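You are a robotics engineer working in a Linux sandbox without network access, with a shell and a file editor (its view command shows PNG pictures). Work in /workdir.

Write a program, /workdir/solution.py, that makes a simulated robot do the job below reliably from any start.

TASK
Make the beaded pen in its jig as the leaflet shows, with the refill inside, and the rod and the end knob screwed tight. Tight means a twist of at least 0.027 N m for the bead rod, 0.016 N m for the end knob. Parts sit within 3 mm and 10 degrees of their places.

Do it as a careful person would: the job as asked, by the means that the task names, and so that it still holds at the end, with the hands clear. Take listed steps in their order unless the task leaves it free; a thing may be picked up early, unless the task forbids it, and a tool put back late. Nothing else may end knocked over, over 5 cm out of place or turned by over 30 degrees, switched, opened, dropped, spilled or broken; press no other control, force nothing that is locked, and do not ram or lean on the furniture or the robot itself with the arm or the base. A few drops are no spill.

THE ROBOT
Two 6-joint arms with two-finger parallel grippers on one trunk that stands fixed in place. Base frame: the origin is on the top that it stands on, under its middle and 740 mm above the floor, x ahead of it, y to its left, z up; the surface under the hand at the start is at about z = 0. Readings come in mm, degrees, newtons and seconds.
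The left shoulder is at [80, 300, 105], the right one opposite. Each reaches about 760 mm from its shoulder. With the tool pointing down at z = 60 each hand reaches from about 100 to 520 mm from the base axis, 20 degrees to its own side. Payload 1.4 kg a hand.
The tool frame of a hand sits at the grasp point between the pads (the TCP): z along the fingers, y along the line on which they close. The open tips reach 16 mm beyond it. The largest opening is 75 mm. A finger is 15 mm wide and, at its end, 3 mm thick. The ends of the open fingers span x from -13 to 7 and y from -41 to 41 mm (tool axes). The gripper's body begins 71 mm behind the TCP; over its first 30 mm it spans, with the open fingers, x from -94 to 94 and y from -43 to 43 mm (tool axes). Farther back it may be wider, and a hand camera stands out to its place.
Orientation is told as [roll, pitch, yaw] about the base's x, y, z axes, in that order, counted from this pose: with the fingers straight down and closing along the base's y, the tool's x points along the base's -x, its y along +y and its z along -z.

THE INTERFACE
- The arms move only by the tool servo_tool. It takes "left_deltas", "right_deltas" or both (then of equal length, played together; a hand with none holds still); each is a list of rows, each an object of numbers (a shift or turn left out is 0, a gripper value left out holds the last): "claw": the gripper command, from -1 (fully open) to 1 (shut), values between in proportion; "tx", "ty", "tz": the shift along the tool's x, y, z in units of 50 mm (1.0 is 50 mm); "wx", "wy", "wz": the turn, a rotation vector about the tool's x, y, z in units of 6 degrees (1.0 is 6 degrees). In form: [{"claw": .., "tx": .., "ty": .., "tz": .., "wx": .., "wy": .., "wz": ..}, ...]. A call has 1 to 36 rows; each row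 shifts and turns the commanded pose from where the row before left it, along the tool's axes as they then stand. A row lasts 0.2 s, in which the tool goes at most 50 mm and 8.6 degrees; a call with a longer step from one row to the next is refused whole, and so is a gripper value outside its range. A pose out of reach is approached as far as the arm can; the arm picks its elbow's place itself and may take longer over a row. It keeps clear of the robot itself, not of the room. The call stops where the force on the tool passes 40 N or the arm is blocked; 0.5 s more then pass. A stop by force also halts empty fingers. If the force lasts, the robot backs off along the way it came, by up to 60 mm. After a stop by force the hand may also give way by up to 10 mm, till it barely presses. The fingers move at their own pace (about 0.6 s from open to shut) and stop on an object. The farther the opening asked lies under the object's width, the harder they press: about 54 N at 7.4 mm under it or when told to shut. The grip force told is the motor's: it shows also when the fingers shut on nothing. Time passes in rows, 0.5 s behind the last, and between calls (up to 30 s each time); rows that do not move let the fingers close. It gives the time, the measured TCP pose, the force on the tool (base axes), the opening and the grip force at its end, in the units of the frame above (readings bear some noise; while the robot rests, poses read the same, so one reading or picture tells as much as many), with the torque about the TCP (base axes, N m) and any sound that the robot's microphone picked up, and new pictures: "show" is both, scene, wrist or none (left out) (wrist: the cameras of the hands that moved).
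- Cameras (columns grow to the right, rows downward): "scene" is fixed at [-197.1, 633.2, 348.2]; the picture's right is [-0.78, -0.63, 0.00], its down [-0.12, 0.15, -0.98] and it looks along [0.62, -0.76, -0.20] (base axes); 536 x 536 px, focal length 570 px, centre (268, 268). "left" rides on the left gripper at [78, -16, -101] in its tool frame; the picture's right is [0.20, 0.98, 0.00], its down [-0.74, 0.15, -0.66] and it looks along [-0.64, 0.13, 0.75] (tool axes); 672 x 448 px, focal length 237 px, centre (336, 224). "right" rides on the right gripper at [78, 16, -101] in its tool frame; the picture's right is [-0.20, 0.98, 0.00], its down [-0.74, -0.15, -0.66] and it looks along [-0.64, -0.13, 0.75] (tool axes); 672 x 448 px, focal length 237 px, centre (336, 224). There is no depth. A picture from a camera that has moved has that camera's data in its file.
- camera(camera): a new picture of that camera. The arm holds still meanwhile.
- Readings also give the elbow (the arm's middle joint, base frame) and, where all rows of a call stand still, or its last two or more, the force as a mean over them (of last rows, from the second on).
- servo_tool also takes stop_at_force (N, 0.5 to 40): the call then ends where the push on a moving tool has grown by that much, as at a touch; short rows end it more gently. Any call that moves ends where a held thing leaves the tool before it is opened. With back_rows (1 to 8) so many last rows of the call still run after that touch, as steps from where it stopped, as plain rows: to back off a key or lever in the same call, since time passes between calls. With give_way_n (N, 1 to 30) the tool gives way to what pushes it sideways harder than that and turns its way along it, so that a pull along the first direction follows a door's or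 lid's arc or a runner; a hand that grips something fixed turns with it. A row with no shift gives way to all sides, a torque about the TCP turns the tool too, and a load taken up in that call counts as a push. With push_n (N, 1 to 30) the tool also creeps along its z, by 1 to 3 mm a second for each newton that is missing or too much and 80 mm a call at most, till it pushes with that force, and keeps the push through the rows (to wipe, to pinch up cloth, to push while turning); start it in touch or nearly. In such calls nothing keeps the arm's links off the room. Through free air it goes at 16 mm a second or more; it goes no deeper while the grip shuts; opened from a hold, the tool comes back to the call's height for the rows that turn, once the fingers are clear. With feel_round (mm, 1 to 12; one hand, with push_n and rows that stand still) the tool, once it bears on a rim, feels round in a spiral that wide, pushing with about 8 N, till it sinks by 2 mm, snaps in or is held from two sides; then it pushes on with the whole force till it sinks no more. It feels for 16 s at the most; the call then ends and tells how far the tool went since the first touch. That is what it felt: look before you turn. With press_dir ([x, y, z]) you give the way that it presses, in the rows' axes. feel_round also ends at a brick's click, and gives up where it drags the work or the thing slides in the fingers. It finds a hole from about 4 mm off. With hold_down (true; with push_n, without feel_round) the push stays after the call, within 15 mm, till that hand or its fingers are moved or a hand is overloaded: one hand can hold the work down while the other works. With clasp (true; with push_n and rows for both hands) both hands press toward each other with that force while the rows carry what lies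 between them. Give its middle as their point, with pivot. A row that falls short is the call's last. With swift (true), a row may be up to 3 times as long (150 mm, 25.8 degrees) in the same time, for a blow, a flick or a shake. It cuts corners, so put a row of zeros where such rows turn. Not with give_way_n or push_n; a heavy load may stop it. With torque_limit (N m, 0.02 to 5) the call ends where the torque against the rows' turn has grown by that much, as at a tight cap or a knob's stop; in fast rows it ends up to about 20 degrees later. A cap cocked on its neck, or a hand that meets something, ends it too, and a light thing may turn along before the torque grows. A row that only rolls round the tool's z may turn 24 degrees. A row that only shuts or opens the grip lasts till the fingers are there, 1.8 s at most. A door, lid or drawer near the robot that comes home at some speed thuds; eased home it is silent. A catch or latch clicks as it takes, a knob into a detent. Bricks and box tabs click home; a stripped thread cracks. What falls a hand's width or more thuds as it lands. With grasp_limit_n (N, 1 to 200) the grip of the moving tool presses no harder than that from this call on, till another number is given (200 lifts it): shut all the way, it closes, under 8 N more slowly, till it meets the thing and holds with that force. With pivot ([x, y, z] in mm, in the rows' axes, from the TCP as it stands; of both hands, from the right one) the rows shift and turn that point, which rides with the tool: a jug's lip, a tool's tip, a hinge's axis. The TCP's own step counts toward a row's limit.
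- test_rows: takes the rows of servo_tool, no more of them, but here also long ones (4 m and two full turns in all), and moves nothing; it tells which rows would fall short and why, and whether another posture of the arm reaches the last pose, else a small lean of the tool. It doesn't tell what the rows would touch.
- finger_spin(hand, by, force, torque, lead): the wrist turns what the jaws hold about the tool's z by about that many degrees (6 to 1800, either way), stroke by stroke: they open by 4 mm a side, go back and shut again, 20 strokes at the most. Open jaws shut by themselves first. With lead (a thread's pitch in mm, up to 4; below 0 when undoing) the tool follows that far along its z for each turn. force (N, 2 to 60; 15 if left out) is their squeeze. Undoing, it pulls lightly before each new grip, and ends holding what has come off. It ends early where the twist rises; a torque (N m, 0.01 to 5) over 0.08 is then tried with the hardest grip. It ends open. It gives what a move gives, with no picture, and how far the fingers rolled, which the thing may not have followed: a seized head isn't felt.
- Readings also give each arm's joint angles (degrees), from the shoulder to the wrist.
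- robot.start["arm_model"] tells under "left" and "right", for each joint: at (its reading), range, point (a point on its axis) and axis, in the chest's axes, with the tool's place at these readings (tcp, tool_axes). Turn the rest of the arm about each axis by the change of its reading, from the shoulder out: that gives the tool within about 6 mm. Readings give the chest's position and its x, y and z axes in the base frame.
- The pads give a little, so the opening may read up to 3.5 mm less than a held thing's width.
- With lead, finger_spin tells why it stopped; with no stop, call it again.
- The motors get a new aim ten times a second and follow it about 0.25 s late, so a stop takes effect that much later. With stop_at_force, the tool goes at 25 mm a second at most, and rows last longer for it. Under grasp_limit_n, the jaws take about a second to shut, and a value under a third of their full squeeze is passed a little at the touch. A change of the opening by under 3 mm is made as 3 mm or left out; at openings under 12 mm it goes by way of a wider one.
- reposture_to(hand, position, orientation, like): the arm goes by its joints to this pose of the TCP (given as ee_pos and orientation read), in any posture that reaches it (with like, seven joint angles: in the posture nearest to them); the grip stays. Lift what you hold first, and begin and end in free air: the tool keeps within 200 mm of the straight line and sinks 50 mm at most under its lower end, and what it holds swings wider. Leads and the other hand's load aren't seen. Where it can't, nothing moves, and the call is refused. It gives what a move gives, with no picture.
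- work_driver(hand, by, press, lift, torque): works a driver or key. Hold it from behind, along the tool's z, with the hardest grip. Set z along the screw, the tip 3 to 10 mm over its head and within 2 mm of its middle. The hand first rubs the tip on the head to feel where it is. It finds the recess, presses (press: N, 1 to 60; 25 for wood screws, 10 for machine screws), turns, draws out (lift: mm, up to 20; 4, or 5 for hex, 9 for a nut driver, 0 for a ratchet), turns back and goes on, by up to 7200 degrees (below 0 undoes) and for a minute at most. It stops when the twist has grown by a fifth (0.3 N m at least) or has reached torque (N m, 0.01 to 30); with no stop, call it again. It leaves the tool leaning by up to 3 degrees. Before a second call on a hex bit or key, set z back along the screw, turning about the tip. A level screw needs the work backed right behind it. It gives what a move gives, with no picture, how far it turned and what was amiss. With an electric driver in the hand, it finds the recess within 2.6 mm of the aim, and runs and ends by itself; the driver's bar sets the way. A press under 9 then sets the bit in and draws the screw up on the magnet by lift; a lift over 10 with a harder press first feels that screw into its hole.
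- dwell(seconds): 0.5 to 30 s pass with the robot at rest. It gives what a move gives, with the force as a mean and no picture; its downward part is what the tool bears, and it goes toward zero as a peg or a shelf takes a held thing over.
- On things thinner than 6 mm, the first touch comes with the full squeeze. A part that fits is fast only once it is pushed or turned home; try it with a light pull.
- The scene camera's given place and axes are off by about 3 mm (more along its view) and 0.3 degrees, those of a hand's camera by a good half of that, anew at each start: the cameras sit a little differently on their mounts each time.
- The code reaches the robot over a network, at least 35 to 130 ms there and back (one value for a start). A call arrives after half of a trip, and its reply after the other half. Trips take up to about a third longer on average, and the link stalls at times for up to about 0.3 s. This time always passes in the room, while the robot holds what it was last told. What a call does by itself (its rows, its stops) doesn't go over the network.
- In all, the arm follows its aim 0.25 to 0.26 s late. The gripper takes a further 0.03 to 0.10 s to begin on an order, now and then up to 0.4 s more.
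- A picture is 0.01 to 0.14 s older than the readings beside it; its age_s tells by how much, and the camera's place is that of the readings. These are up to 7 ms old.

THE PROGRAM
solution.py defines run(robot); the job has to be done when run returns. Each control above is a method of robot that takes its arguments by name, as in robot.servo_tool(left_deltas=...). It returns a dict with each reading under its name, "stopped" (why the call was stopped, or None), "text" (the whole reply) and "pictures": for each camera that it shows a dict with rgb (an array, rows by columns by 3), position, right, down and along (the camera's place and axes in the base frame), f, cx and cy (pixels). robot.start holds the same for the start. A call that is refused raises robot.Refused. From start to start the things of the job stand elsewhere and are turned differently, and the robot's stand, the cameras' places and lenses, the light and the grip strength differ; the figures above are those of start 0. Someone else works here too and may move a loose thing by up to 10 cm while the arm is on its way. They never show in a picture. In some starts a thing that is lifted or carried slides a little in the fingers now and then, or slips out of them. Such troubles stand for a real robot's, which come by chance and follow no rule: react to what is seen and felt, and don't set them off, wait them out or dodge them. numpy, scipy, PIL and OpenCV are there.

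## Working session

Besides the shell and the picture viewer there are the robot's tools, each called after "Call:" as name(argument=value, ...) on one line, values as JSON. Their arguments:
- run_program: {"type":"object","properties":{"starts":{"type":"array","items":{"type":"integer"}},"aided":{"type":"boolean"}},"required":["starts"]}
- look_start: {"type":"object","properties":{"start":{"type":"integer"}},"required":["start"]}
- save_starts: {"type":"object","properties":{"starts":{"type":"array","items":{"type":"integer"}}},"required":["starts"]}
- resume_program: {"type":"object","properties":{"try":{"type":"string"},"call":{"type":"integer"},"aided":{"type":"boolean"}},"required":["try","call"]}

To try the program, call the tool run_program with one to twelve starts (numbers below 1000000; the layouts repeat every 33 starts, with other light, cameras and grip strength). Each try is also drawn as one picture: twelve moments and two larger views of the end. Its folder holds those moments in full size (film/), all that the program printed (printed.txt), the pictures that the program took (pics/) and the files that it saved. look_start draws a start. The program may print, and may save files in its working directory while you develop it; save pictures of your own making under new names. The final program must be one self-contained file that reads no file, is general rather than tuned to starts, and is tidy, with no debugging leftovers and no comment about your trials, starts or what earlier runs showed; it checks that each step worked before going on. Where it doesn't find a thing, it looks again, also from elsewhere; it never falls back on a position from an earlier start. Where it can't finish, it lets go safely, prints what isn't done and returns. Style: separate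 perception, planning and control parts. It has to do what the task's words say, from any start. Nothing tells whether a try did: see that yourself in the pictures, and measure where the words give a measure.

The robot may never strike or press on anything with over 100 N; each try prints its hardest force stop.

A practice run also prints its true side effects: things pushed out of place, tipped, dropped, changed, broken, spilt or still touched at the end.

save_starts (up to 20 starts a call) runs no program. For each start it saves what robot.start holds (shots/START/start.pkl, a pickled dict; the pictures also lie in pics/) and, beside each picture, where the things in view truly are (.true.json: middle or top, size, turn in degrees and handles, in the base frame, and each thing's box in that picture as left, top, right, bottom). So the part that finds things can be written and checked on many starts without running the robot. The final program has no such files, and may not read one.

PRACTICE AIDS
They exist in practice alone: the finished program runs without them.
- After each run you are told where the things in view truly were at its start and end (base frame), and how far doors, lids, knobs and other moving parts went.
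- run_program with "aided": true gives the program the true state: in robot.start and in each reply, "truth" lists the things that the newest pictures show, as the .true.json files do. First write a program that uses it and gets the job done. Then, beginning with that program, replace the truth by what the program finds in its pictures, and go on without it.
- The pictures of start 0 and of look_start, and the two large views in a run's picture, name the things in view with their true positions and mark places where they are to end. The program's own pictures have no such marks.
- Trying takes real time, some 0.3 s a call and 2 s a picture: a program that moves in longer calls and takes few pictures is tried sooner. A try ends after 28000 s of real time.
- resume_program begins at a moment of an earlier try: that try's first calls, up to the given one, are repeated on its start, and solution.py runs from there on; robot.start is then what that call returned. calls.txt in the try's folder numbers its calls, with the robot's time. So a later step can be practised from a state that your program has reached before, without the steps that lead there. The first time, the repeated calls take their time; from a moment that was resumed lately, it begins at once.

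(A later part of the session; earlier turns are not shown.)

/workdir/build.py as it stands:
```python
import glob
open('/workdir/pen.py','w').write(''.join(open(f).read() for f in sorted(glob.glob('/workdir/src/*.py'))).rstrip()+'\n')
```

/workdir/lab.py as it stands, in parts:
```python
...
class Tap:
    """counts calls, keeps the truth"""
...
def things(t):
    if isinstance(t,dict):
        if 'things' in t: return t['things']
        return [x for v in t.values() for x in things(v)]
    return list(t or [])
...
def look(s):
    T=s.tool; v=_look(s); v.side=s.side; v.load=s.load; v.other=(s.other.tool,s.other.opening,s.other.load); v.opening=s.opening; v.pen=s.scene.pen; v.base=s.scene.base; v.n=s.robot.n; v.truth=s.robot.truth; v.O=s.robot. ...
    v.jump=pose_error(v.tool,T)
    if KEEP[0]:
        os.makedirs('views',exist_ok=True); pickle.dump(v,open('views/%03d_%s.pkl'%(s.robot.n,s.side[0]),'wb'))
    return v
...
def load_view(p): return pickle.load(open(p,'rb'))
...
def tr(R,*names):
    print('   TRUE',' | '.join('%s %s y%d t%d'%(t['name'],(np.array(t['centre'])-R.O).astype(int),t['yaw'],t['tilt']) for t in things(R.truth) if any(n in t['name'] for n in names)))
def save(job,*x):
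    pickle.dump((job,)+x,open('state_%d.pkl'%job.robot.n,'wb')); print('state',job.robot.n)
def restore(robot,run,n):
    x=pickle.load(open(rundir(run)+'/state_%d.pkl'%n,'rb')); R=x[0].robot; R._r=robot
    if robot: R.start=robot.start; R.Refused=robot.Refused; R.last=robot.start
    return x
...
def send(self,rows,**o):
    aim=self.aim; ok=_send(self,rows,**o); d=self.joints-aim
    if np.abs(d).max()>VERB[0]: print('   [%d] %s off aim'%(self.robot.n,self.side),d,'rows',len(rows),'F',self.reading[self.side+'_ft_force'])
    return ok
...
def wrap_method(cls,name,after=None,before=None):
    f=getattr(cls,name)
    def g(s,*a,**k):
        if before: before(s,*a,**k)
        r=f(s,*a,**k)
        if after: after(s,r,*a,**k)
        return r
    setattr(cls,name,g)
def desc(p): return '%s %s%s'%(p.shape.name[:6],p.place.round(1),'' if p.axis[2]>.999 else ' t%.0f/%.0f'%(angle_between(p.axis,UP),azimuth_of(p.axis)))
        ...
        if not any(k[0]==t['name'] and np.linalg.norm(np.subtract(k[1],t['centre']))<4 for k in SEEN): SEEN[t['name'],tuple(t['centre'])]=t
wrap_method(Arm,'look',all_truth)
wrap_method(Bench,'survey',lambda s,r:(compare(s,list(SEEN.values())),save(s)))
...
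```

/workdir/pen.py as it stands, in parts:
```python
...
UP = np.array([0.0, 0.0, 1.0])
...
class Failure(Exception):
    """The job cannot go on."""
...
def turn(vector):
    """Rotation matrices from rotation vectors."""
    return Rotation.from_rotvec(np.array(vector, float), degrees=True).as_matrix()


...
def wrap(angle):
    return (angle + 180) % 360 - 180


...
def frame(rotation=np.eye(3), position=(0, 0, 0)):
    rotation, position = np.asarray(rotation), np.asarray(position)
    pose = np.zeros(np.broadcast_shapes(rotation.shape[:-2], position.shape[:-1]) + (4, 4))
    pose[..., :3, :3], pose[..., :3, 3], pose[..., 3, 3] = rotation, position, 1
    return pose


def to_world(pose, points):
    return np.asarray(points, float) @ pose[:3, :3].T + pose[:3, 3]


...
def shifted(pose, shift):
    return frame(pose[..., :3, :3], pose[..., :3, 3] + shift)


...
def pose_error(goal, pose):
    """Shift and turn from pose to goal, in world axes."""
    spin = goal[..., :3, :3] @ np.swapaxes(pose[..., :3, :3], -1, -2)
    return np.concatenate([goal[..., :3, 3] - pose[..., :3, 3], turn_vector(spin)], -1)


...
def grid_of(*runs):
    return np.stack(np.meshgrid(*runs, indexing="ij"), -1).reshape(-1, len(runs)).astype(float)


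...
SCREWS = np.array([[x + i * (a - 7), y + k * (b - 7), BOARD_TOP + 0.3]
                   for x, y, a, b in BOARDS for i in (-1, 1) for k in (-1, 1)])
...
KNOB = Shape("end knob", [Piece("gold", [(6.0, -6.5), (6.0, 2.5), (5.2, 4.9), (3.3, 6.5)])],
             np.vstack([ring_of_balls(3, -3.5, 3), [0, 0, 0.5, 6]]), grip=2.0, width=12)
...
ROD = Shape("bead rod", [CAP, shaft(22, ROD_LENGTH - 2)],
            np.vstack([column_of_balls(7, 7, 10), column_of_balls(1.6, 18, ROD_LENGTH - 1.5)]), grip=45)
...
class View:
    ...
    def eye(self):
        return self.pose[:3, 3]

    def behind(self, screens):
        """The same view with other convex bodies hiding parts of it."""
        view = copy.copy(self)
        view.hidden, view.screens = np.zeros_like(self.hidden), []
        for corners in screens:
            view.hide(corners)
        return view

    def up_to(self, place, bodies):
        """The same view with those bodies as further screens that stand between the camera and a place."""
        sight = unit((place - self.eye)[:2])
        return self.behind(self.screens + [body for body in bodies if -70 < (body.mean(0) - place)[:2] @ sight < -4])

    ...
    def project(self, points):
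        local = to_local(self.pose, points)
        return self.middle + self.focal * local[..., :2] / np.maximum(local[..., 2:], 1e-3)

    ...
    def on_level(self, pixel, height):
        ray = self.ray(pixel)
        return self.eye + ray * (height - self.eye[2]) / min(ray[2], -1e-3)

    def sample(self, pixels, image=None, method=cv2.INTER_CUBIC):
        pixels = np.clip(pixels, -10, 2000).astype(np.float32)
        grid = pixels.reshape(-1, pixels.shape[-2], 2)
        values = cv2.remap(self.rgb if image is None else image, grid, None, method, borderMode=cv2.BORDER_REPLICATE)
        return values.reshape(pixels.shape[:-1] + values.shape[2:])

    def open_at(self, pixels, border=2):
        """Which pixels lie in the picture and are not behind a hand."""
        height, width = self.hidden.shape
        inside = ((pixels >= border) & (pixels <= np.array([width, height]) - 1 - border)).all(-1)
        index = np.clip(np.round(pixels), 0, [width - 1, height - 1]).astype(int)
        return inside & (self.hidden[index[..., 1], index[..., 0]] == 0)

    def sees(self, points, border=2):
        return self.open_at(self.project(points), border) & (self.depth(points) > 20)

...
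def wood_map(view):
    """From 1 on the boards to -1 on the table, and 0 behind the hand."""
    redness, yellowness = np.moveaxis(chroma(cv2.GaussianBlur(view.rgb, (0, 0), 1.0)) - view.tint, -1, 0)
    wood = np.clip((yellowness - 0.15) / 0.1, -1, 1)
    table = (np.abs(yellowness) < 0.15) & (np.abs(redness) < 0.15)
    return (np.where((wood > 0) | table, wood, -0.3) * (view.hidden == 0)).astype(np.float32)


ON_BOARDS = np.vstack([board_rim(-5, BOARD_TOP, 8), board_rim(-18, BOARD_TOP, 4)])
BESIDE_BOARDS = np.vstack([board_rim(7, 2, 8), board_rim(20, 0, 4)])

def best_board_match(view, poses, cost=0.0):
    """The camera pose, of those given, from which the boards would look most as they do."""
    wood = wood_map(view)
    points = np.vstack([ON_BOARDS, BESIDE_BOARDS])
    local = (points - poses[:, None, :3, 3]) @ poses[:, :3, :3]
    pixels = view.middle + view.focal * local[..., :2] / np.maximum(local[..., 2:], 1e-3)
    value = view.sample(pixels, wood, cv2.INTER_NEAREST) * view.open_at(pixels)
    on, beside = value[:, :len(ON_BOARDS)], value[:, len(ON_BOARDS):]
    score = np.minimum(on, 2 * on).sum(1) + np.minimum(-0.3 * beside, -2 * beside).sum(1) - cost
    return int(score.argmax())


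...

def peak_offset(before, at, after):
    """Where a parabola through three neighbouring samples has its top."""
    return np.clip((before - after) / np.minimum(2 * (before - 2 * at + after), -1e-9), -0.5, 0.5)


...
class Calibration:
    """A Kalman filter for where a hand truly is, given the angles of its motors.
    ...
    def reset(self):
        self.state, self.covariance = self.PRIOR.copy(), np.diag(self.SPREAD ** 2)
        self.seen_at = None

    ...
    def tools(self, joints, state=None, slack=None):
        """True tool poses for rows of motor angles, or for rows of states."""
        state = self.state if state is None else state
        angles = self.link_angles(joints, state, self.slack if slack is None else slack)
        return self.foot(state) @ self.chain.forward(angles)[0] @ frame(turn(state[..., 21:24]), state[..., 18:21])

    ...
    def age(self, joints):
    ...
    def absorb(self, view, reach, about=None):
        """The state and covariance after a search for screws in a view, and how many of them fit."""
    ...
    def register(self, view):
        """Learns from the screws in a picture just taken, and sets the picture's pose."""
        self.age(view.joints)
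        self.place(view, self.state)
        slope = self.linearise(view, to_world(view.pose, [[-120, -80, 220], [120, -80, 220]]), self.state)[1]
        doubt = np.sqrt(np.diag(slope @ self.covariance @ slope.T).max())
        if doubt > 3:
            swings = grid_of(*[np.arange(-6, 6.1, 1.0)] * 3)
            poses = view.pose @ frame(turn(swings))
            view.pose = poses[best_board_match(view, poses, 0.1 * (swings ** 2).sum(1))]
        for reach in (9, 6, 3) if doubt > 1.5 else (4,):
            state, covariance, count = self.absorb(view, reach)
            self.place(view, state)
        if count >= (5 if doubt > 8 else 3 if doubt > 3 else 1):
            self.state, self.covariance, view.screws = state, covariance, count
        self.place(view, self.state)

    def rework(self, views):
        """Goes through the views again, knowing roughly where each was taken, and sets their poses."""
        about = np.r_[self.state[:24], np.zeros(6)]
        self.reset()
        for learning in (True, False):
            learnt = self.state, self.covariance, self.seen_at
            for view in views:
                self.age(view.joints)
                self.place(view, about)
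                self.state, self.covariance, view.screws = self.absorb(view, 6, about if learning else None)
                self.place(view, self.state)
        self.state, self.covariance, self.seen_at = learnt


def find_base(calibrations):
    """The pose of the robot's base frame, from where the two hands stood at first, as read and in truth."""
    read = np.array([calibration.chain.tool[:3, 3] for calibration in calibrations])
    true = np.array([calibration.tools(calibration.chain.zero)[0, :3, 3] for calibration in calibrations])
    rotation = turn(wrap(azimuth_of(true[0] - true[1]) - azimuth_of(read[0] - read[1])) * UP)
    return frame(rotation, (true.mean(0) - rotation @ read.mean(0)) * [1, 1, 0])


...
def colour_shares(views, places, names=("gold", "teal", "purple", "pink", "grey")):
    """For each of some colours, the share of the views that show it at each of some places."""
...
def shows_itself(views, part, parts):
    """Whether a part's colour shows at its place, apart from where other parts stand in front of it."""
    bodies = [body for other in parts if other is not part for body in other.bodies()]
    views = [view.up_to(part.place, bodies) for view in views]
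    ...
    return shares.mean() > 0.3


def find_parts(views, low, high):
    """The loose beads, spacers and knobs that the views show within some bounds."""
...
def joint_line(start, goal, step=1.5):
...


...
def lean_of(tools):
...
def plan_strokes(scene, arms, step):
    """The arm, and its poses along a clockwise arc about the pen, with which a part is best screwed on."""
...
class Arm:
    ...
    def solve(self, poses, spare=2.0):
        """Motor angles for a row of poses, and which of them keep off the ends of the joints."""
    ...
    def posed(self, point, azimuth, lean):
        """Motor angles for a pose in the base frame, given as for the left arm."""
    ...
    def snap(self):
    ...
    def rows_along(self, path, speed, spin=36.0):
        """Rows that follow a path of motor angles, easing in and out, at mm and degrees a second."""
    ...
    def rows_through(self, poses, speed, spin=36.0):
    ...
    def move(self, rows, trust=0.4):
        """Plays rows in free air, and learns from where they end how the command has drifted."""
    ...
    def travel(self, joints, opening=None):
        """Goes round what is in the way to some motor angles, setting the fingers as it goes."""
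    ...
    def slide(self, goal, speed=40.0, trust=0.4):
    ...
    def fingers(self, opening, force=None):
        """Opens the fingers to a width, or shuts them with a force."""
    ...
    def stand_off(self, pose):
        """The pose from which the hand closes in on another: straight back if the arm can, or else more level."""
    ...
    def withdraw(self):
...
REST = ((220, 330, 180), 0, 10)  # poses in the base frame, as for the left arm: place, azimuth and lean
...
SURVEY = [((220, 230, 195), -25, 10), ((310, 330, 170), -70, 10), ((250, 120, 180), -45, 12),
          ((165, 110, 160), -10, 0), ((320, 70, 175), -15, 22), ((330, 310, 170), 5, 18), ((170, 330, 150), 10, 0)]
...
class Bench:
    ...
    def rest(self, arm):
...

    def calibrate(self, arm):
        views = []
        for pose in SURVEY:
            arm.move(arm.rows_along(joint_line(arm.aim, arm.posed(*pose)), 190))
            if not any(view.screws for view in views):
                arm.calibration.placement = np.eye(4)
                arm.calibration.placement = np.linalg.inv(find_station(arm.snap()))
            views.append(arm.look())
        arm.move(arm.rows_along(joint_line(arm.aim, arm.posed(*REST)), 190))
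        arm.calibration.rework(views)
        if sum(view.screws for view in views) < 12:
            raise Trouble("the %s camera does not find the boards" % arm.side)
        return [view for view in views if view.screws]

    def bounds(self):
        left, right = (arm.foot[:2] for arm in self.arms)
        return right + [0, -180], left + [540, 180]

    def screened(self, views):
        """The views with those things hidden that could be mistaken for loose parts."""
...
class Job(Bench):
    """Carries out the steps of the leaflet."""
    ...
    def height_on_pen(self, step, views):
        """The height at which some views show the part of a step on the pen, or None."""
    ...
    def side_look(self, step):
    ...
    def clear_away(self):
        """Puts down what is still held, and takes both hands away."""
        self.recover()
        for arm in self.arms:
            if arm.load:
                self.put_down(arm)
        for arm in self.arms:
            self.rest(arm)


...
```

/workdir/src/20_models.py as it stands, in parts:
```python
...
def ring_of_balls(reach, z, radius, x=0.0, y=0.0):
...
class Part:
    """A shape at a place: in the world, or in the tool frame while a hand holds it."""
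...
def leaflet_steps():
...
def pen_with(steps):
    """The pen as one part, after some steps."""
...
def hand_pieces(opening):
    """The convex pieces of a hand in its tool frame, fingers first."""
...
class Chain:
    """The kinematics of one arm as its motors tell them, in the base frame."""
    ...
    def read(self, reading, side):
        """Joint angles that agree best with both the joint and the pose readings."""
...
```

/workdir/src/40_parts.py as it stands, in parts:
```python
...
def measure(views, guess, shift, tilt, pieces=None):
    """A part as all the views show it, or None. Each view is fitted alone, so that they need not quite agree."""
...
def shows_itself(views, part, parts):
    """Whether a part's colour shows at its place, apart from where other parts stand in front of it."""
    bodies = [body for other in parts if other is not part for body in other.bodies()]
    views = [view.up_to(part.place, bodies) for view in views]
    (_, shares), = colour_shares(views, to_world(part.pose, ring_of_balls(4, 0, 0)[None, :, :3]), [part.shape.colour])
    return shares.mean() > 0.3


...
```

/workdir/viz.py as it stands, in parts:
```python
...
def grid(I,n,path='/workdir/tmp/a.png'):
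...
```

```bash
cd /workdir && cat > tmp/g1.py <<'EOF'
import sys; sys.path.insert(0,'/workdir')
from lab import *
job,=restore(None,'027',34)
job.scene.parts=[]; job.scene.pen=pen_with(leaflet_steps())
def shares(views,part,parts):
    bodies = [body for other in parts if other is not part for body in other.bodies()]
    views = [view.up_to(part.place, bodies) for view in views]
    (_, sh), = colour_shares(views, to_world(part.pose, ring_of_balls(4, 0, 0)[None, :, :3]), [part.shape.colour])
    print('    ',desc(part),'%.2f'%sh.mean()); return sh.mean()>.3
pen.shows_itself=shares
for ns,c in (((538,540,542),(70,-300)),((538,540,542),(70,-100)),((614,616,618),(70,-100)),((690,692,694),(70,-100)),((323,325,327),(-35,-206))):
    V=[views('027','%03d'%n)[0] for n in ns]
    t=time.time(); r=find_parts(job.screened(V),np.array(c)-120,np.array(c)+120); print(ns,[desc(p) for p in r],'%.1fs'%(time.time()-t))
job.scene.pen=pen_with([])
for run in ('027','026','024_start3'):
    job,=restore(None,run,34)
    V=[v for v in views(run) if v.n<34]
    for a in job.arms: a.calibration.rework([v for v in V if v.side==a.side])
    r=find_parts(job.screened(V),*job.bounds()); print(run,len(r))
EOF
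python3 tmp/g1.py
```

```text
     end kn [   7.8 -192.7   12.6] t102/85 0.00
(538, 540, 542) ['other  [   0.7 -208.8   23.3]', 'other  [  45.  -254.9   24.5]'] 0.4s
     end kn [   7.2 -196.7   13.7] t78/-94 0.00
(538, 540, 542) ['other  [   0.7 -208.8   23.3]'] 0.3s
     end kn [   6.7 -193.3   12.8] t92/37 0.00
(614, 616, 618) ['other  [   0.6 -208.9   23.2]'] 0.4s
     end kn [   7.2 -196.5   13.7] t77/-94 0.00
(690, 692, 694) ['other  [   0.6 -209.    23.3]'] 0.3s
     spacer [ -35.4 -206.2   10.8] 0.82
(323, 325, 327) ['other  [   0.5 -209.9   24.2]', 'spacer [ -35.4 -206.2   10.8]', 'other  [  45.2 -255.1   24.8]'] 0.9s
     teal b [-125.7 -281.1    7.2] 0.94
     yellow [-126.9  -34.9    7.8] 0.96
     purple [-19.9  72.9   7.5] 0.93
     end kn [144.5  26.8   6.5] 0.59
     spacer [ -35.7 -206.6   11. ] 0.73
     spacer [   9.1 -245.8   10.8] 0.94
     spacer [  -3.5 -177.9   11.1] 0.85
     pink b [ 139.3 -130.    10.1] 0.96
027 10Traceback (most recent call last):
  File "/workdir/tmp/g1.py", line 16, in <module>
    job,=restore(None,run,34)
         ~~~~~~~^^^^^^^^^^^^^
  File "/workdir/lab.py", line 74, in restore
    x=pickle.load(open(rundir(run)+'/state_%d.pkl'%n,'rb')); R=x[0].robot; R._r=robot
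                  ~~~~^^^^^^^^^^^^^^^^^^^^^^^^^^^^^^^^^^^^
FileNotFoundError: [Errno 2] No such file or directory: '/workdir/runs/026_start1/state_34.pkl'
```

```bash
cd /workdir && sed -i 's/return shares.mean() > 0.3/return shares.mean() > 0.2/' src/40_parts.py && python3 build.py && cat > solution.py <<'EOF'
import sys; sys.path.insert(0,'/workdir')
from lab import *
_screw=Job.screw
def screw(self,step):
    if step.shape is ROD: return _screw(self,step)
    R=self.robot; save(self)
    arm, arc = plan_strokes(self.scene, self.arms, step)
    self.side_look(step); tr(R,'knob','purple','rod')
    self.rest(arm.other)
    arm.travel(arm.solve(arm.stand_off(arc[0]))[0][0], step.shape.width + 20)
    arm.look(); arm.slide(arc[0]); arm.look()
    sweep=np.linalg.norm(pose_error(arc[0], arc[-1])[3:])
    print('sweep',arm.side,sweep,lean_of(arc[0]))
    def stroke(f):
        arm.fingers(0, f); g=arm.reading[arm.side+'_grip_force']; o=arm.opening
        arm.send(arm.rows_through(shifted(arc, np.outer(np.linspace(0.5, 2, len(arc)), -UP)), 100)); g2=arm.reading[arm.side+'_grip_force']; tz=arm.reading[arm.side+'_wrist_torque'][2]
        arm.fingers(step.shape.width + 9)
        arm.move(arm.rows_through(arc[::-1], 100), 0.2)
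        v=arm.look(); t={t['name']:t for t in things(R.truth)}
        h=measure([v],Part(KNOB,step.loose_height*UP),[1.5,1.5,2.5],0)
        print(R.n,f,g,g2,o,tz,[t.get(n,{}).get('yaw') for n in('end knob','purple bead','bead rod','pen barrel')],np.array(t['end knob']['centre'])-R.O,t['end knob']['tilt'],h and h.place)
        return t['end knob']['yaw']
    last=None; still=0
    for k in range(45):
        y=stroke(3)
        still=still+1 if last is not None and abs(wrap(y-last))<0.2*sweep else 0
        last=y
        if still>=3: break
    save(self)
    for f in [4,5,6,8,11,15,20,30,45]: stroke(f)
    arm.withdraw()
    self.height_on_pen(step,[self.side_look(step)])
Job.screw=screw
def run(robot):
    pen.run(Tap(robot))
EOF
```

```text
(no output)
```

Call:
run_program(starts=[4], aided=true)

```text
start 4: the program crashed; ended at 40 s after 40 calls; force stops 0; side effects: none; picture: runs/028_start4/film.png
truly, at the start (base frame, mm): ink refill middle [339.0, 305.0, 39.0], turned -90.0 degrees; teal bead middle [427.0, 86.0, 7.0], turned 169.0 degrees; spacer bead middle [329.0, -12.0, 11.0], turned -81.0 degrees; pink bead middle [438.0, 240.0, 10.0], turned -143.0 degrees; spacer bead middle [295.0, -105.0, 20.0], turned -90.0 degrees; yellow bead middle [228.0, -17.0, 7.0], turned 170.0 degrees; spacer bead middle [302.0, -42.0, 11.0], turned -65.0 degrees; purple bead middle [250.0, 102.0, 7.0], turned 94.0 degrees; bead rod middle [340.0, 350.0, 58.0], turned -90.0 degrees; end knob middle [404.0, 166.0, 7.0], turned -38.0 degrees; pen barrel middle [340.0, 150.0, 44.0], turned -90.0 degrees; white bead middle [385.0, -105.0, 24.0], turned -90.0 degrees; orange bead middle [340.0, -60.0, 24.0], turned -90.0 degrees; leaflet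 middle [572.0, 36.0, 133.0], turned -89.0 degrees
truly, at the end (base frame, mm): ink refill middle [339.0, 305.0, 39.0], turned -90.0 degrees; teal bead middle [427.0, 86.0, 7.0], turned 169.0 degrees; spacer bead middle [329.0, -12.0, 11.0], turned -81.0 degrees; pink bead middle [438.0, 240.0, 10.0], turned -143.0 degrees; spacer bead middle [295.0, -105.0, 20.0], turned -90.0 degrees; yellow bead middle [228.0, -17.0, 7.0], turned 170.0 degrees; spacer bead middle [302.0, -42.0, 11.0], turned -65.0 degrees; purple bead middle [250.0, 102.0, 7.0], turned 94.0 degrees; bead rod middle [340.0, 350.0, 58.0], turned -90.0 degrees; end knob middle [404.0, 166.0, 7.0], turned -38.0 degrees; pen barrel middle [340.0, 150.0, 44.0], turned -90.0 degrees; white bead middle [385.0, -105.0, 24.0], turned -90.0 degrees; orange bead middle [340.0, -60.0, 24.0], turned -90.0 degrees
Stopped, as the right camera does not find the boards.
[40] RECOVER
Traceback (most recent call last):
  File "solution.py", line 35, in run
    pen.run(Tap(robot))
    ~~~~~~~^^^^^^^^^^^^
  File "/workdir/pen.py", line 2105, in run
    action()
    ~~~~~~^^
  File "/workdir/pen.py", line 2093, in clear_away
    self.recover()
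    ~~~~~~~~~~~~^^
  File "/workdir/lab.py", line 97, in g
    r=f(s,*a,**k)
  File "/workdir/pen.py", line 2057, in recover
    elif Room(self.scene, arm, arm.opening, alone=True).gap(arm.joints)[0] < 8:
         ~~~~^^^^^^^^^^^^^^^^^^^^^^^^^^^^^^^^^^^^^^^^^^
  File "/workdir/pen.py", line 1161, in __init__
    self.robot = np.vstack([carried(scene.base[None], TRUNK)[0], arm.other.foot_balls()]
                                    ~~~~~~~~~~^^^^^^
TypeError: 'NoneType' object is not subscriptable
```

```bash
cd /workdir && cat > tmp/g2.py <<'EOF'
import sys; sys.path.insert(0,'/workdir')
from lab import *
from viz import grid
V=[v for v in views(sys.argv[1]) if v.side[0]==sys.argv[2]][:9]
I=[]
for v in V:
    im=v.rgb.astype(np.uint8).copy()
    for p in v.project(SCREWS): cv2.circle(im,tuple(np.clip(p,-999,999).astype(int).tolist()),4,(0,255,255),1)
    cv2.putText(im,'%d screws %d'%(v.n,v.screws),(5,20),0,.7,(255,255,0),2); I.append(cv2.resize(im,None,fx=.7,fy=.7,interpolation=cv2.INTER_AREA))
grid(I,3)
EOF
python3 tmp/g2.py 028 r
```

```text
(no output)
```

View /workdir/tmp/a.png

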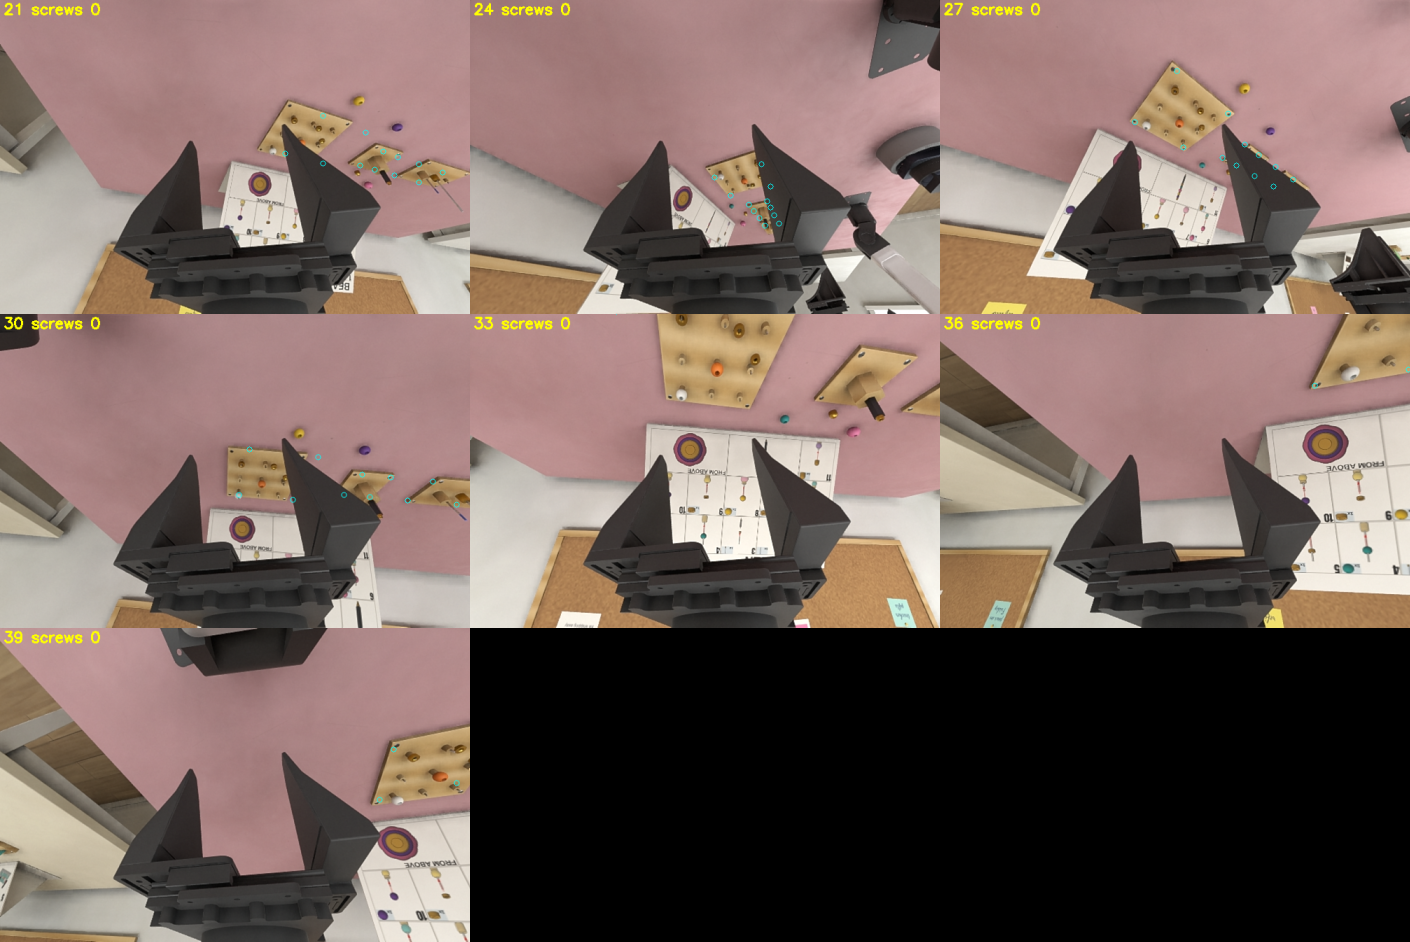

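```bash
cd /workdir && cat > tmp/e2.py <<'EOF'
import sys; sys.path.insert(0,'/workdir/tmp'); from ed import *
cut('30','def best_board_match','def peak_offset','''def board_match(view, wood, poses):
    """For some poses of a view's camera, how much the boards would look as they do in its map of wood."""
    points = np.vstack([ON_BOARDS, BESIDE_BOARDS])
    local = (points - poses[:, None, :3, 3]) @ poses[:, :3, :3]
    pixels = view.middle + view.focal * local[..., :2] / np.maximum(local[..., 2:], 1e-3)
    value = view.sample(pixels, wood, cv2.INTER_NEAREST) * view.open_at(pixels)
    on, beside = value[:, :len(ON_BOARDS)], value[:, len(ON_BOARDS):]
    return np.minimum(on, 2 * on).sum(1) + np.minimum(-0.3 * beside, -2 * beside).sum(1)


def find_station(views):
    """The rough pose of the station in the frame in which the views' poses are given."""
    trials = grid_of(np.arange(180, 461, 20), np.arange(-280, 281, 20), np.arange(-18, 19, 6))
    stations = frame(turn(trials[:, 2:] * UP), trials * [1, 1, 0])
    scores = sum(board_match(view, wood_map(view), np.linalg.inv(stations) @ view.pose) for view in views)
    return stations[np.argmax(scores - 2 * np.abs(trials[:, 2]))]


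''')
cut('30','''        if doubt > 3:
            swings''','''        for reach in (9, 6, 3)''','')
cut('30','    def rework(self, views):','def find_base','''    def align(self, views):
        """A state under which the boards lie roughly right in all the views, by ever narrower random trials."""
        self.placement = np.eye(4)
        for view in views:
            self.place(view, self.PRIOR)
        self.placement = np.linalg.inv(find_station(views))
        random, maps = np.random.default_rng(0), [wood_map(view) for view in views]
        mean, spread = np.zeros(24), 1.5 * np.eye(24)
        for _ in range(24):
            trials = random.multivariate_normal(mean, spread, 600)
            states = self.PRIOR + self.SPREAD * np.pad(trials, ((0, 0), (0, 6)))
            scores = sum(board_match(view, wood, self.tools(view.joints, states, view.slack) @ self.mount)
                         for view, wood in zip(views, maps)) - (trials ** 2).sum(1)
            best = np.argsort(-scores)[:80]
            steps, mean = trials[best] - mean, trials[best].mean(0)
            spread = 0.4 * spread + 0.6 * steps.T @ steps / len(best)
        return states[best].mean(0)

    def begin(self, views):
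        """Learns from scratch from a round of views, and sets their poses."""
        about = self.align(views)
        for reach in (9, 6):
            self.reset()
            for view in views:
                self.age(view.joints)
                self.place(view, about)
                self.state, self.covariance, _ = self.absorb(view, reach, about)
            about = np.r_[self.state[:24], np.zeros(6)]
        for view in views:
            self.age(view.joints)
            self.place(view, about)
            state, _, view.screws = self.absorb(view, 4)
            self.place(view, state)


''')
cut('70','    def calibrate(self, arm):','    def bounds','''    def calibrate(self, arm):
        """Takes a round of views with an arm, and a higher one if the first shows too little of the boards."""
        views = []
        for rise in (0, 40):
            for place, azimuth, lean in SURVEY:
                arm.move(arm.rows_along(joint_line(arm.aim, arm.posed(place + rise * UP, azimuth, lean + rise / 4)), 190))
                views.append(arm.snap())
            arm.move(arm.rows_along(joint_line(arm.aim, arm.posed(*REST)), 190))
            arm.calibration.begin(views)
            if sum(view.screws for view in views) >= 12:
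                return [view for view in views if view.screws]
        raise Failure("the %s camera does not find the boards" % arm.side)

''')
sub('70','''        """Puts down what is still held, and takes both hands away."""
''','''        """Puts down what is still held, and takes both hands away."""
        if self.scene.base is None:
            return
''')
EOF
python3 tmp/e2.py && python3 build.py && cat > tmp/g3.py <<'EOF'
import sys; sys.path.insert(0,'/workdir')
from lab import *
import re
for d in sorted(glob.glob('/workdir/runs/*/views')):
    run=d.split('/')[-2]; s=int(run.split('start')[1])
    if len(sys.argv)>1 and not any(run.startswith(a) for a in sys.argv[1:]): continue
    fs=sorted(glob.glob(d+'/0[0-3]*.pkl'))
    try: V=[load_view(p) for p in fs]
    except Exception as e: print(run,e); continue
    st=pickle.load(open('/workdir/shots/%d/start.pkl'%s,'rb'))
    for side in ('left','right'):
        W=[v for v in V if v.side==side][:7]
        if len(W)<7: continue
        c=Calibration(Chain(st,side)); c.mount=np.linalg.inv(W[-1].tool)@W[-1].pose
        W=[v.behind([to_world(v.tool,p) for p in hand_pieces(75)[:7]]) for v in W]; old=[v.screws for v in W]
        al=[]; f=c.align
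        def g(vs): al.append(f(vs)); return al[0]
        c.align=g
        t=time.time(); c.begin(W); t=time.time()-t
        e=[]
        for v in W:
            u=copy.copy(v); c.place(u,al[0]); ok=v.sees(SCREWS)
            e.append(np.abs(np.array([u.on_level(p,8.3) for p in v.project(SCREWS[ok])])-SCREWS[ok]).max() if ok.any() else 0)
        print(run,side,old,[v.screws for v in W],'%.1fs'%t,'align err',np.array(e).round(1),'station',np.linalg.inv(c.placement)[:2,3],'mah %.0f'%(((c.state-c.PRIOR)/c.SPREAD)**2)[:24].sum())
EOF
python3 tmp/g3.py
```

```text
Traceback (most recent call last):
  File "/workdir/tmp/g3.py", line 12, in <module>
    W=[v for v in V if v.side==side][:7]
                       ^^^^^^
AttributeError: 'dict' object has no attribute 'side'
```

```bash
cd /workdir && sed -i "s/    st=pickle.load/    if not V or not hasattr(V[0],'side'): print(run,'old',type(V[0]) if V else None, list(V[0]) if V and isinstance(V[0],dict) else ''); continue\n    st=pickle.load/" tmp/g3.py && python3 tmp/g3.py; ls runs/016_start0
```

```text
009_start11 old <class 'dict'> ['rgb', 'focal', 'middle', 'pose', 'hidden', 'tool', 'side', 'screws']
010_start11 old <class 'dict'> ['rgb', 'focal', 'middle', 'pose', 'hidden', 'tool', 'side', 'screws']
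011_start11 old <class 'dict'> ['rgb', 'focal', 'middle', 'pose', 'hidden', 'tool', 'side', 'screws']
012_start11 old <class 'dict'> ['rgb', 'focal', 'middle', 'pose', 'hidden', 'tool', 'side', 'screws']
013_start11 old <class 'dict'> ['rgb', 'focal', 'middle', 'pose', 'hidden', 'tool', 'side', 'screws']
014_start11 old <class 'dict'> ['rgb', 'focal', 'middle', 'pose', 'hidden', 'tool', 'side', 'screws']
016_start0 old <class 'dict'> ['rgb', 'tint', 'focal', 'middle', 'pose', 'hidden', 'tool', 'side', 'screws']
016_start20 old <class 'dict'> ['rgb', 'tint', 'focal', 'middle', 'pose', 'hidden', 'tool', 'side', 'screws']
016_start24 old <class 'dict'> ['rgb', 'tint', 'focal', 'middle', 'pose', 'hidden', 'tool', 'side', 'screws']
016_start28 old <class 'dict'> ['rgb', 'tint', 'focal', 'middle', 'pose', 'hidden', 'tool', 'side', 'screws']
016_start35 old <class 'dict'> ['rgb', 'tint', 'focal', 'middle', 'pose', 'hidden', 'tool', 'side', 'screws']
016_start6 old <class 'dict'> ['rgb', 'tint', 'focal', 'middle', 'pose', 'hidden', 'tool', 'side', 'screws']
017_start3 left [7, 3, 7, 9, 4, 1, 4] [7, 3, 7, 9, 3, 1, 4] 2.8s align err [4.8 1.9 3.8 4.7 3.4 3.9 3. ] station [280.   0.] mah 17
017_start3 right [9, 4, 7, 9, 4, 2, 4] [9, 4, 7, 9, 4, 2, 4] 2.5s align err [3.8 2.4 3.7 4.7 3.9 2.4 4.1] station [300.   0.] mah 4
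018_start3 old None 
019_start3 old None 
020_start3 old None 
021_start3 old None 
022_start3 left [7, 3, 7, 10, 3, 1, 4] [7, 3, 7, 10, 3, 1, 4] 2.4s align err [4.  3.8 3.6 4.7 3.8 4.3 3.9] station [280.   0.] mah 9
022_start3 right [9, 4, 7, 9, 4, 2, 4] [9, 4, 7, 9, 4, 2, 4] 2.6s align err [4.2 3.1 3.9 5.  3.4 3.3 4.4] station [300.   0.] mah 5
023_start3 left [7, 0, 7, 10, 3, 1, 4] [7, 2, 7, 10, 3, 1, 4] 2.7s align err [4.1 4.8 3.9 4.5 3.9 2.9 3.2] station [280.   0.] mah 18
023_start3 right [9, 4, 7, 9, 4, 2, 4] [9, 4, 7, 9, 4, 2, 4] 2.7s align err [3.8 2.2 3.3 5.4 4.6 2.5 4.4] station [300.   0.] mah 5
024_start1 left [8, 0, 7, 7, 4, 1, 4] [8, 2, 7, 7, 4, 1, 4] 2.5s align err [2.5 3.2 2.9 3.7 4.3 3.2 1.4] station [280. -60.] mah 4
024_start1 right [9, 5, 5, 8, 4, 2, 6] [9, 5, 5, 8, 4, 2, 6] 2.4s align err [4.9 5.5 1.7 3.5 2.6 3.  4.4] station [280. -80.] mah 25
024_start3 left [7, 3, 7, 9, 3, 1, 4] [7, 3, 7, 9, 3, 1, 4] 2.4s align err [4.3 4.7 3.7 5.  4.  4.2 4.6] station [280.   0.] mah 8
024_start3 right [9, 3, 7, 9, 4, 2, 4] [9, 3, 7, 9, 4, 2, 4] 2.5s align err [3.5 2.9 3.4 4.3 3.2 2.8 4.5] station [300.   0.] mah 5
027_start1 left [8, 0, 6, 7, 4, 1, 4] [8, 2, 6, 7, 4, 1, 4] 2.4s align err [3.  2.2 3.2 3.7 3.1 2.2 1.1] station [280. -60.] mah 3
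027_start1 right [9, 5, 5, 7, 4, 2, 6] [9, 5, 5, 7, 4, 2, 6] 2.5s align err [4.8 2.3 2.7 3.9 3.2 3.3 4.9] station [280. -80.] mah 26
028_start4 left [8, 5, 9, 0, 7, 5, 0] [8, 5, 9, 8, 8, 5, 6] 2.4s align err [3.6 4.5 3.5 4.4 4.1 5.2 4.8] station [340. 140.] mah 6
028_start4 right [0, 0, 0, 0, 0, 0, 0] [4, 0, 4, 7, 6, 1, 3] 2.4s align err [12.7 12.9  2.2  4.3 10.3  5.1  2.5] station [360. 180.] mah 25
calls.txt
film
film.png
pics
printed.txt
solution.py
state_27.pkl
views
```

```bash
cd /workdir && python3 - <<'EOF'
s=open('lab.py').read()
s=s.replace("wrap_method(Arm,'look',all_truth)","""wrap_method(Arm,'snap',all_truth)
def _cal(s,r,arm):
    print('screws',arm.side,[v.screws for v in ALL[-1]],'mounts',len(arm.mounts),np.std(arm.mounts,0) if arm.mounts else '')
    pickle.dump((ALL[-1],arm.calibration),open('survey_%s.pkl'%arm.side,'wb'))
ALL=[]
wrap_method(Calibration,'begin',None,lambda s,v:ALL.append(v))
wrap_method(Bench,'calibrate',_cal)""")
open('lab.py','w').write(s)
EOF
```

```text
(no output)
```

Call:
run_program(starts=[4], aided=true)

```text
start 4: the program ran to its end; ended at 1065 s after 656 calls; force stops 0; side effects: none; picture: runs/029_start4/film.png
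truly, at the start (base frame, mm): ink refill middle [339.0, 305.0, 39.0], turned -90.0 degrees; teal bead middle [427.0, 86.0, 7.0], turned 169.0 degrees; spacer bead middle [329.0, -12.0, 11.0], turned -81.0 degrees; pink bead middle [438.0, 240.0, 10.0], turned -143.0 degrees; spacer bead middle [295.0, -105.0, 20.0], turned -90.0 degrees; yellow bead middle [228.0, -17.0, 7.0], turned 170.0 degrees; spacer bead middle [302.0, -42.0, 11.0], turned -65.0 degrees; purple bead middle [250.0, 102.0, 7.0], turned 94.0 degrees; bead rod middle [340.0, 350.0, 58.0], turned -90.0 degrees; end knob middle [404.0, 166.0, 7.0], turned -38.0 degrees; pen barrel middle [340.0, 150.0, 44.0], turned -90.0 degrees; white bead middle [385.0, -105.0, 24.0], turned -90.0 degrees; orange bead middle [340.0, -60.0, 24.0], turned -90.0 degrees; leaflet middle [572.0, 36.0, 133.0], turned -89.0 degrees
truly, at the end (base frame, mm): teal bead middle [340.0, 150.0, 97.0], turned 135.0 degrees; spacer bead middle [340.0, 150.0, 131.0], turned -11.0 degrees; pink bead middle [340.0, 150.0, 119.0], turned -178.0 degrees; spacer bead middle [340.0, 150.0, 107.0], turned -83.0 degrees; yellow bead middle [340.0, 150.0, 141.0], turned -169.0 degrees; spacer bead middle [340.0, 150.0, 151.0], turned -74.0 degrees; purple bead middle [340.0, 150.0, 160.0], turned 105.0 degrees; bead rod middle [340.0, 150.0, 124.0], turned -137.0 degrees; end knob middle [340.0, 150.0, 175.0], turned 7.0 degrees; pen barrel middle [340.0, 150.0, 44.0], turned -97.0 degrees; white bead middle [385.0, -105.0, 24.0], turned -90.0 degrees; orange bead middle [340.0, -60.0, 24.0], turned -90.0 degrees
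19  -0.88 176.29]
552 3 6.9 6.6 11.5 0.04 [168.0, 106.0, -135.0, -95.0] [  0.  -1. 177.] 0 [ -0.37  -1.06 176.21]
557 3 7.8 7.5 11.8 0.0 [61.0, 106.0, -135.0, -96.0] [  0.  -1. 176.] 0 [ -0.28  -0.48 176.04]
562 3 5.4 5.3 11.8 0.03 [-47.0, 106.0, -135.0, -95.0] [  0.  -1. 176.] 0 [  0.22  -0.83 175.91]
567 3 4.7 4.9 11.8 0.03 [-154.0, 106.0, -136.0, -96.0] [  0.   0. 176.] 0 [ -0.2   -0.45 175.85]
572 3 3.2 2.7 12.3 -0.02 [100.0, 106.0, -136.0, -96.0] [  0.   0. 176.] 0 [  0.09  -0.3  175.9 ]
577 3 3.8 3.1 11.8 -0.03 [-8.0, 106.0, -135.0, -96.0] [  0.  -1. 176.] 0 [ -0.15  -0.41 175.61]
582 3 6.2 5.6 11.8 0.03 [-115.0, 106.0, -135.0, -96.0] [  0.   0. 176.] 0 [ -0.16   0.1  175.38]
587 3 6.8 6.4 12.0 0.05 [138.0, 106.0, -135.0, -96.0] [  0.  -1. 176.] 0 [  0.12  -0.51 175.23]
592 3 4.4 3.9 11.8 0.02 [31.0, 105.0, -136.0, -97.0] [  0.   0. 175.] 0 [  0.06  -0.01 175.12]
597 3 2.7 18.4 12.3 0.01 [22.0, 105.0, -136.0, -97.0] [  0.   0. 175.] 0 [  0.05   0.62 175.34]
602 3 6.2 5.5 11.8 0.03 [7.0, 104.0, -137.0, -97.0] [  0.   0. 175.] 0 [  0.05  -0.09 175.01]
607 3 7.1 6.5 11.5 0.03 [7.0, 105.0, -137.0, -97.0] [  0.   0. 175.] 0 [ -0.2   -0.03 175.38]
state 607
612 4 6.7 6.7 11.5 0.04 [7.0, 104.0, -137.0, -98.0] [  0.   0. 175.] 0 [ -0.08   0.03 175.28]
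617 5 7.3 6.5 11.5 0.03 [7.0, 104.0, -137.0, -97.0] [  0.   0. 175.] 0 [  0.01   0.11 175.35]
622 6 7.1 9.0 11.5 0.07 [7.0, 105.0, -137.0, -97.0] [  0.   0. 175.] 0 [ -0.01   0.19 175.25]
627 8 22.6 7.5 11.2 0.05 [7.0, 105.0, -137.0, -97.0] [  0.   0. 175.] 0 [  0.04   0.16 175.24]
632 11 11.3 12.4 11.5 0.04 [7.0, 105.0, -137.0, -97.0] [  0.   0. 175.] 0 [ -0.05   0.07 175.2 ]
   [634 servo_tool] stopped in row 17 (left hand): the held thing left the tool; the commanded pose is now the measured one stopped in row 17 (left hand): the held thing left the tool; the commanded pose is now the measured one
   [634] left off aim [ 0.88 -1.85  1.6  -3.52  1.19  5.32] rows 18 F [-0.9, -0.8, -1.2]
637 15 18.7 44.1 11.2 0.04 [14.0, 112.0, -130.0, -90.0] [ -1.   4. 175.] 2 [ -1.32   4.23 175.59]
642 20 18.1 18.7 11.5 0.08 [7.0, 105.0, -137.0, -97.0] [  0.   0. 175.] 0 [ -0.25  -0.16 175.48]
647 30 26.7 28.0 11.2 0.1 [7.0, 104.0, -137.0, -97.0] [  0.   0. 175.] 0 [ -0.02   0.27 175.3 ]
652 45 39.4 39.2 10.9 0.19 [7.0, 105.0, -137.0, -97.0] [  0.   0. 175.] 0 [  0.04   0.11 175.13]
   [654] left off aim [ 0.01  0.61 -1.64  0.97  0.28  0.19] rows 20 F [-3.3, -0.2, -2.5]
   [655] height 2.03
[655] RECOVER
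The pen is complete.
```

```bash
cd /workdir && cut -c1-190 runs/029_start4/printed.txt | grep -v "^   settle\|sight inhand" | head -130
```

```text
screws left [8, 5, 9, 7, 8, 5, 6] mounts 5 [0.23 0.2  0.39]
screws right [3, 1, 4, 5, 6, 1, 3] mounts 5 [0.07 0.11 0.08]
survey [] extra []
state 32
[32] PICK refill [  0. 155.   8.] left 9.2 lean 25 open 15
   grip 1.7 25N [24.03 -0.4  60.3 ]
   [61] height -0.22
[61] PICK bead r [  0. 200.   8.] left 9.4 lean 25 open 15
   grip 2.2 13N [19.43 -0.07 51.83]
   [98] height 2.38
[98] SCREW
   [154] height -0.52
[154] PICK teal b [ 87.2 -64.1   7.6] left 7.8 lean 25 open 28
   grip 14.6 13N [ 1.47 -0.12 10.47]
Trying again, as the teal bead did not go on.
[181] RECOVER
   [199] height -0.2
[199] PICK spacer [ -37.8 -192.3   10.8] left 7.7 lean 25 open 24
[215] EXAMINE
   [222] note ['spacer [ -10.7 -162.3   11. ]']
Trying again, as the fingers did not shut on the spacer bead.
[222] RECOVER
[222] PICK spacer [ -44.9 -255.    19.6] right 6.6 lean 35 open 24
   grip 10.9 20N [ 1.19  0.81 10.76]
   [232] right off aim [-0.05 -1.1   1.55 -1.07  0.38  0.29] rows 17 F [-0.4, -1.5, -1.7]
   [236] right off aim [-0.03  1.19 -2.1   1.48  0.17  0.09] rows 2 F [2.7, 3.0, 1.6]
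   [261] height 0.18
[261] PICK pink b [98.3 90.1 10.2] left 8.4 lean 30 open 33
   grip 19.9 13N [ 2.32 -0.02 10.76]
   [293] height -0.23
[293] PICK spacer [ -10.7 -162.3   11. ] right 5.3 lean 35 open 24
   grip 10.4 22N [ 4.09  0.51 14.81]
   [338] height -0.07
[338] PICK yellow [-111.9 -166.9    8.2] left 8.8 lean 25 open 28
   grip 14.8 13N [ 0.52 -0.31 10.54]
   [364] height -0.44
[364] SEARCH
   [390] note ['purple [-89.8 -48.1   7.4]', 'end kn [64.3 16.   6.5]', 'other  [   0.  -210.    24.7]', 'other  [  45.  -255.    24.9]', 'spacer [  33.2 -185.1   11.1]']
[390] PICK spacer [  33.2 -185.1   11.1] left 7.7 lean 25 open 20
   grip 10.4 26N [ 5.1  -0.3  13.86]
   [421] height -0.29
[421] PICK purple [-89.8 -48.1   7.4] left 9.6 lean 25 open 28
   grip 14.8 14N [ 1.27 -0.1  11.69]
   [436] right off aim [ 0.1   2.94 -5.48  2.78  0.36  0.64] rows 16 F [-0.8, -0.4, -0.6]
   [453] height -0.22
[453] PICK end kn [64.3 16.   6.5] left 7.0 lean 25 open 24
   grip 12.0 7N [ 2.37 -0.07 12.1 ]
   [485] height 4.74
state 485
   TRUE purple bead [  2  -2 160] y111 t2 | bead rod [  1  -2 124] y-129 t1 | end knob [  2  -3 178] y15 t1
sweep left 107.99999999999997 34.999999999999986
497 3 6.7 6.8 11.8 0.03 [-93.0, 108.0, -133.0, -93.0] [  0.  -2. 178.] 1 [  0.39  -1.63 177.73]
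502 3 7.6 6.2 11.5 -0.01 [161.0, 106.0, -135.0, -95.0] [ -1.   0. 178.] 0 [ -0.5    0.54 177.87]
507 3 7.3 6.9 12.0 -0.03 [53.0, 105.0, -135.0, -96.0] [  0.   0. 178.] 0 [ -0.08  -0.47 177.64]
512 3 7.1 7.9 11.5 -0.01 [-54.0, 106.0, -135.0, -96.0] [ -1.   0. 178.] 0 [ -0.19   0.17 177.54]
517 3 6.8 7.0 11.8 0.0 [-161.0, 105.0, -136.0, -96.0] [  0.   0. 178.] 0 [ -0.07  -0.31 177.45]
522 3 18.6 18.1 11.5 0.02 [91.0, 106.0, -135.0, -95.0] [ -1.   0. 178.] 0 [ -0.83   0.15 176.99]
527 3 6.4 5.6 11.5 0.03 [-16.0, 105.0, -136.0, -96.0] [  0.  -1. 177.] 0 [ -0.03  -0.65 177.07]
532 3 3.5 3.6 12.3 0.04 [-123.0, 105.0, -136.0, -96.0] [  0.  -1. 177.] 0 [ -0.14  -0.68 177.11]
537 3 7.9 7.3 11.8 0.03 [129.0, 106.0, -135.0, -96.0] [  0.  -1. 177.] 0 [ -0.01  -0.77 176.95]
542 3 6.0 6.0 11.8 0.02 [23.0, 106.0, -136.0, -96.0] [  0.   0. 177.] 0 [ -0.34   0.06 176.96]
547 3 6.8 6.9 12.0 0.04 [-84.0, 106.0, -135.0, -95.0] [  0.  -1. 177.] 0 [ -0.19  -0.88 176.29]
552 3 6.9 6.6 11.5 0.04 [168.0, 106.0, -135.0, -95.0] [  0.  -1. 177.] 0 [ -0.37  -1.06 176.21]
557 3 7.8 7.5 11.8 0.0 [61.0, 106.0, -135.0, -96.0] [  0.  -1. 176.] 0 [ -0.28  -0.48 176.04]
562 3 5.4 5.3 11.8 0.03 [-47.0, 106.0, -135.0, -95.0] [  0.  -1. 176.] 0 [  0.22  -0.83 175.91]
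567 3 4.7 4.9 11.8 0.03 [-154.0, 106.0, -136.0, -96.0] [  0.   0. 176.] 0 [ -0.2   -0.45 175.85]
572 3 3.2 2.7 12.3 -0.02 [100.0, 106.0, -136.0, -96.0] [  0.   0. 176.] 0 [  0.09  -0.3  175.9 ]
577 3 3.8 3.1 11.8 -0.03 [-8.0, 106.0, -135.0, -96.0] [  0.  -1. 176.] 0 [ -0.15  -0.41 175.61]
582 3 6.2 5.6 11.8 0.03 [-115.0, 106.0, -135.0, -96.0] [  0.   0. 176.] 0 [ -0.16   0.1  175.38]
587 3 6.8 6.4 12.0 0.05 [138.0, 106.0, -135.0, -96.0] [  0.  -1. 176.] 0 [  0.12  -0.51 175.23]
592 3 4.4 3.9 11.8 0.02 [31.0, 105.0, -136.0, -97.0] [  0.   0. 175.] 0 [  0.06  -0.01 175.12]
597 3 2.7 18.4 12.3 0.01 [22.0, 105.0, -136.0, -97.0] [  0.   0. 175.] 0 [  0.05   0.62 175.34]
602 3 6.2 5.5 11.8 0.03 [7.0, 104.0, -137.0, -97.0] [  0.   0. 175.] 0 [  0.05  -0.09 175.01]
607 3 7.1 6.5 11.5 0.03 [7.0, 105.0, -137.0, -97.0] [  0.   0. 175.] 0 [ -0.2   -0.03 175.38]
state 607
612 4 6.7 6.7 11.5 0.04 [7.0, 104.0, -137.0, -98.0] [  0.   0. 175.] 0 [ -0.08   0.03 175.28]
617 5 7.3 6.5 11.5 0.03 [7.0, 104.0, -137.0, -97.0] [  0.   0. 175.] 0 [  0.01   0.11 175.35]
622 6 7.1 9.0 11.5 0.07 [7.0, 105.0, -137.0, -97.0] [  0.   0. 175.] 0 [ -0.01   0.19 175.25]
627 8 22.6 7.5 11.2 0.05 [7.0, 105.0, -137.0, -97.0] [  0.   0. 175.] 0 [  0.04   0.16 175.24]
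632 11 11.3 12.4 11.5 0.04 [7.0, 105.0, -137.0, -97.0] [  0.   0. 175.] 0 [ -0.05   0.07 175.2 ]
   [634 servo_tool] stopped in row 17 (left hand): the held thing left the tool; the commanded pose is now the measured one stopped in row 17 (left hand): the held thing left the tool; the c
   [634] left off aim [ 0.88 -1.85  1.6  -3.52  1.19  5.32] rows 18 F [-0.9, -0.8, -1.2]
637 15 18.7 44.1 11.2 0.04 [14.0, 112.0, -130.0, -90.0] [ -1.   4. 175.] 2 [ -1.32   4.23 175.59]
642 20 18.1 18.7 11.5 0.08 [7.0, 105.0, -137.0, -97.0] [  0.   0. 175.] 0 [ -0.25  -0.16 175.48]
647 30 26.7 28.0 11.2 0.1 [7.0, 104.0, -137.0, -97.0] [  0.   0. 175.] 0 [ -0.02   0.27 175.3 ]
652 45 39.4 39.2 10.9 0.19 [7.0, 105.0, -137.0, -97.0] [  0.   0. 175.] 0 [  0.04   0.11 175.13]
   [654] left off aim [ 0.01  0.61 -1.64  0.97  0.28  0.19] rows 20 F [-3.3, -0.2, -2.5]
   [655] height 2.03
[655] RECOVER
The pen is complete.
```

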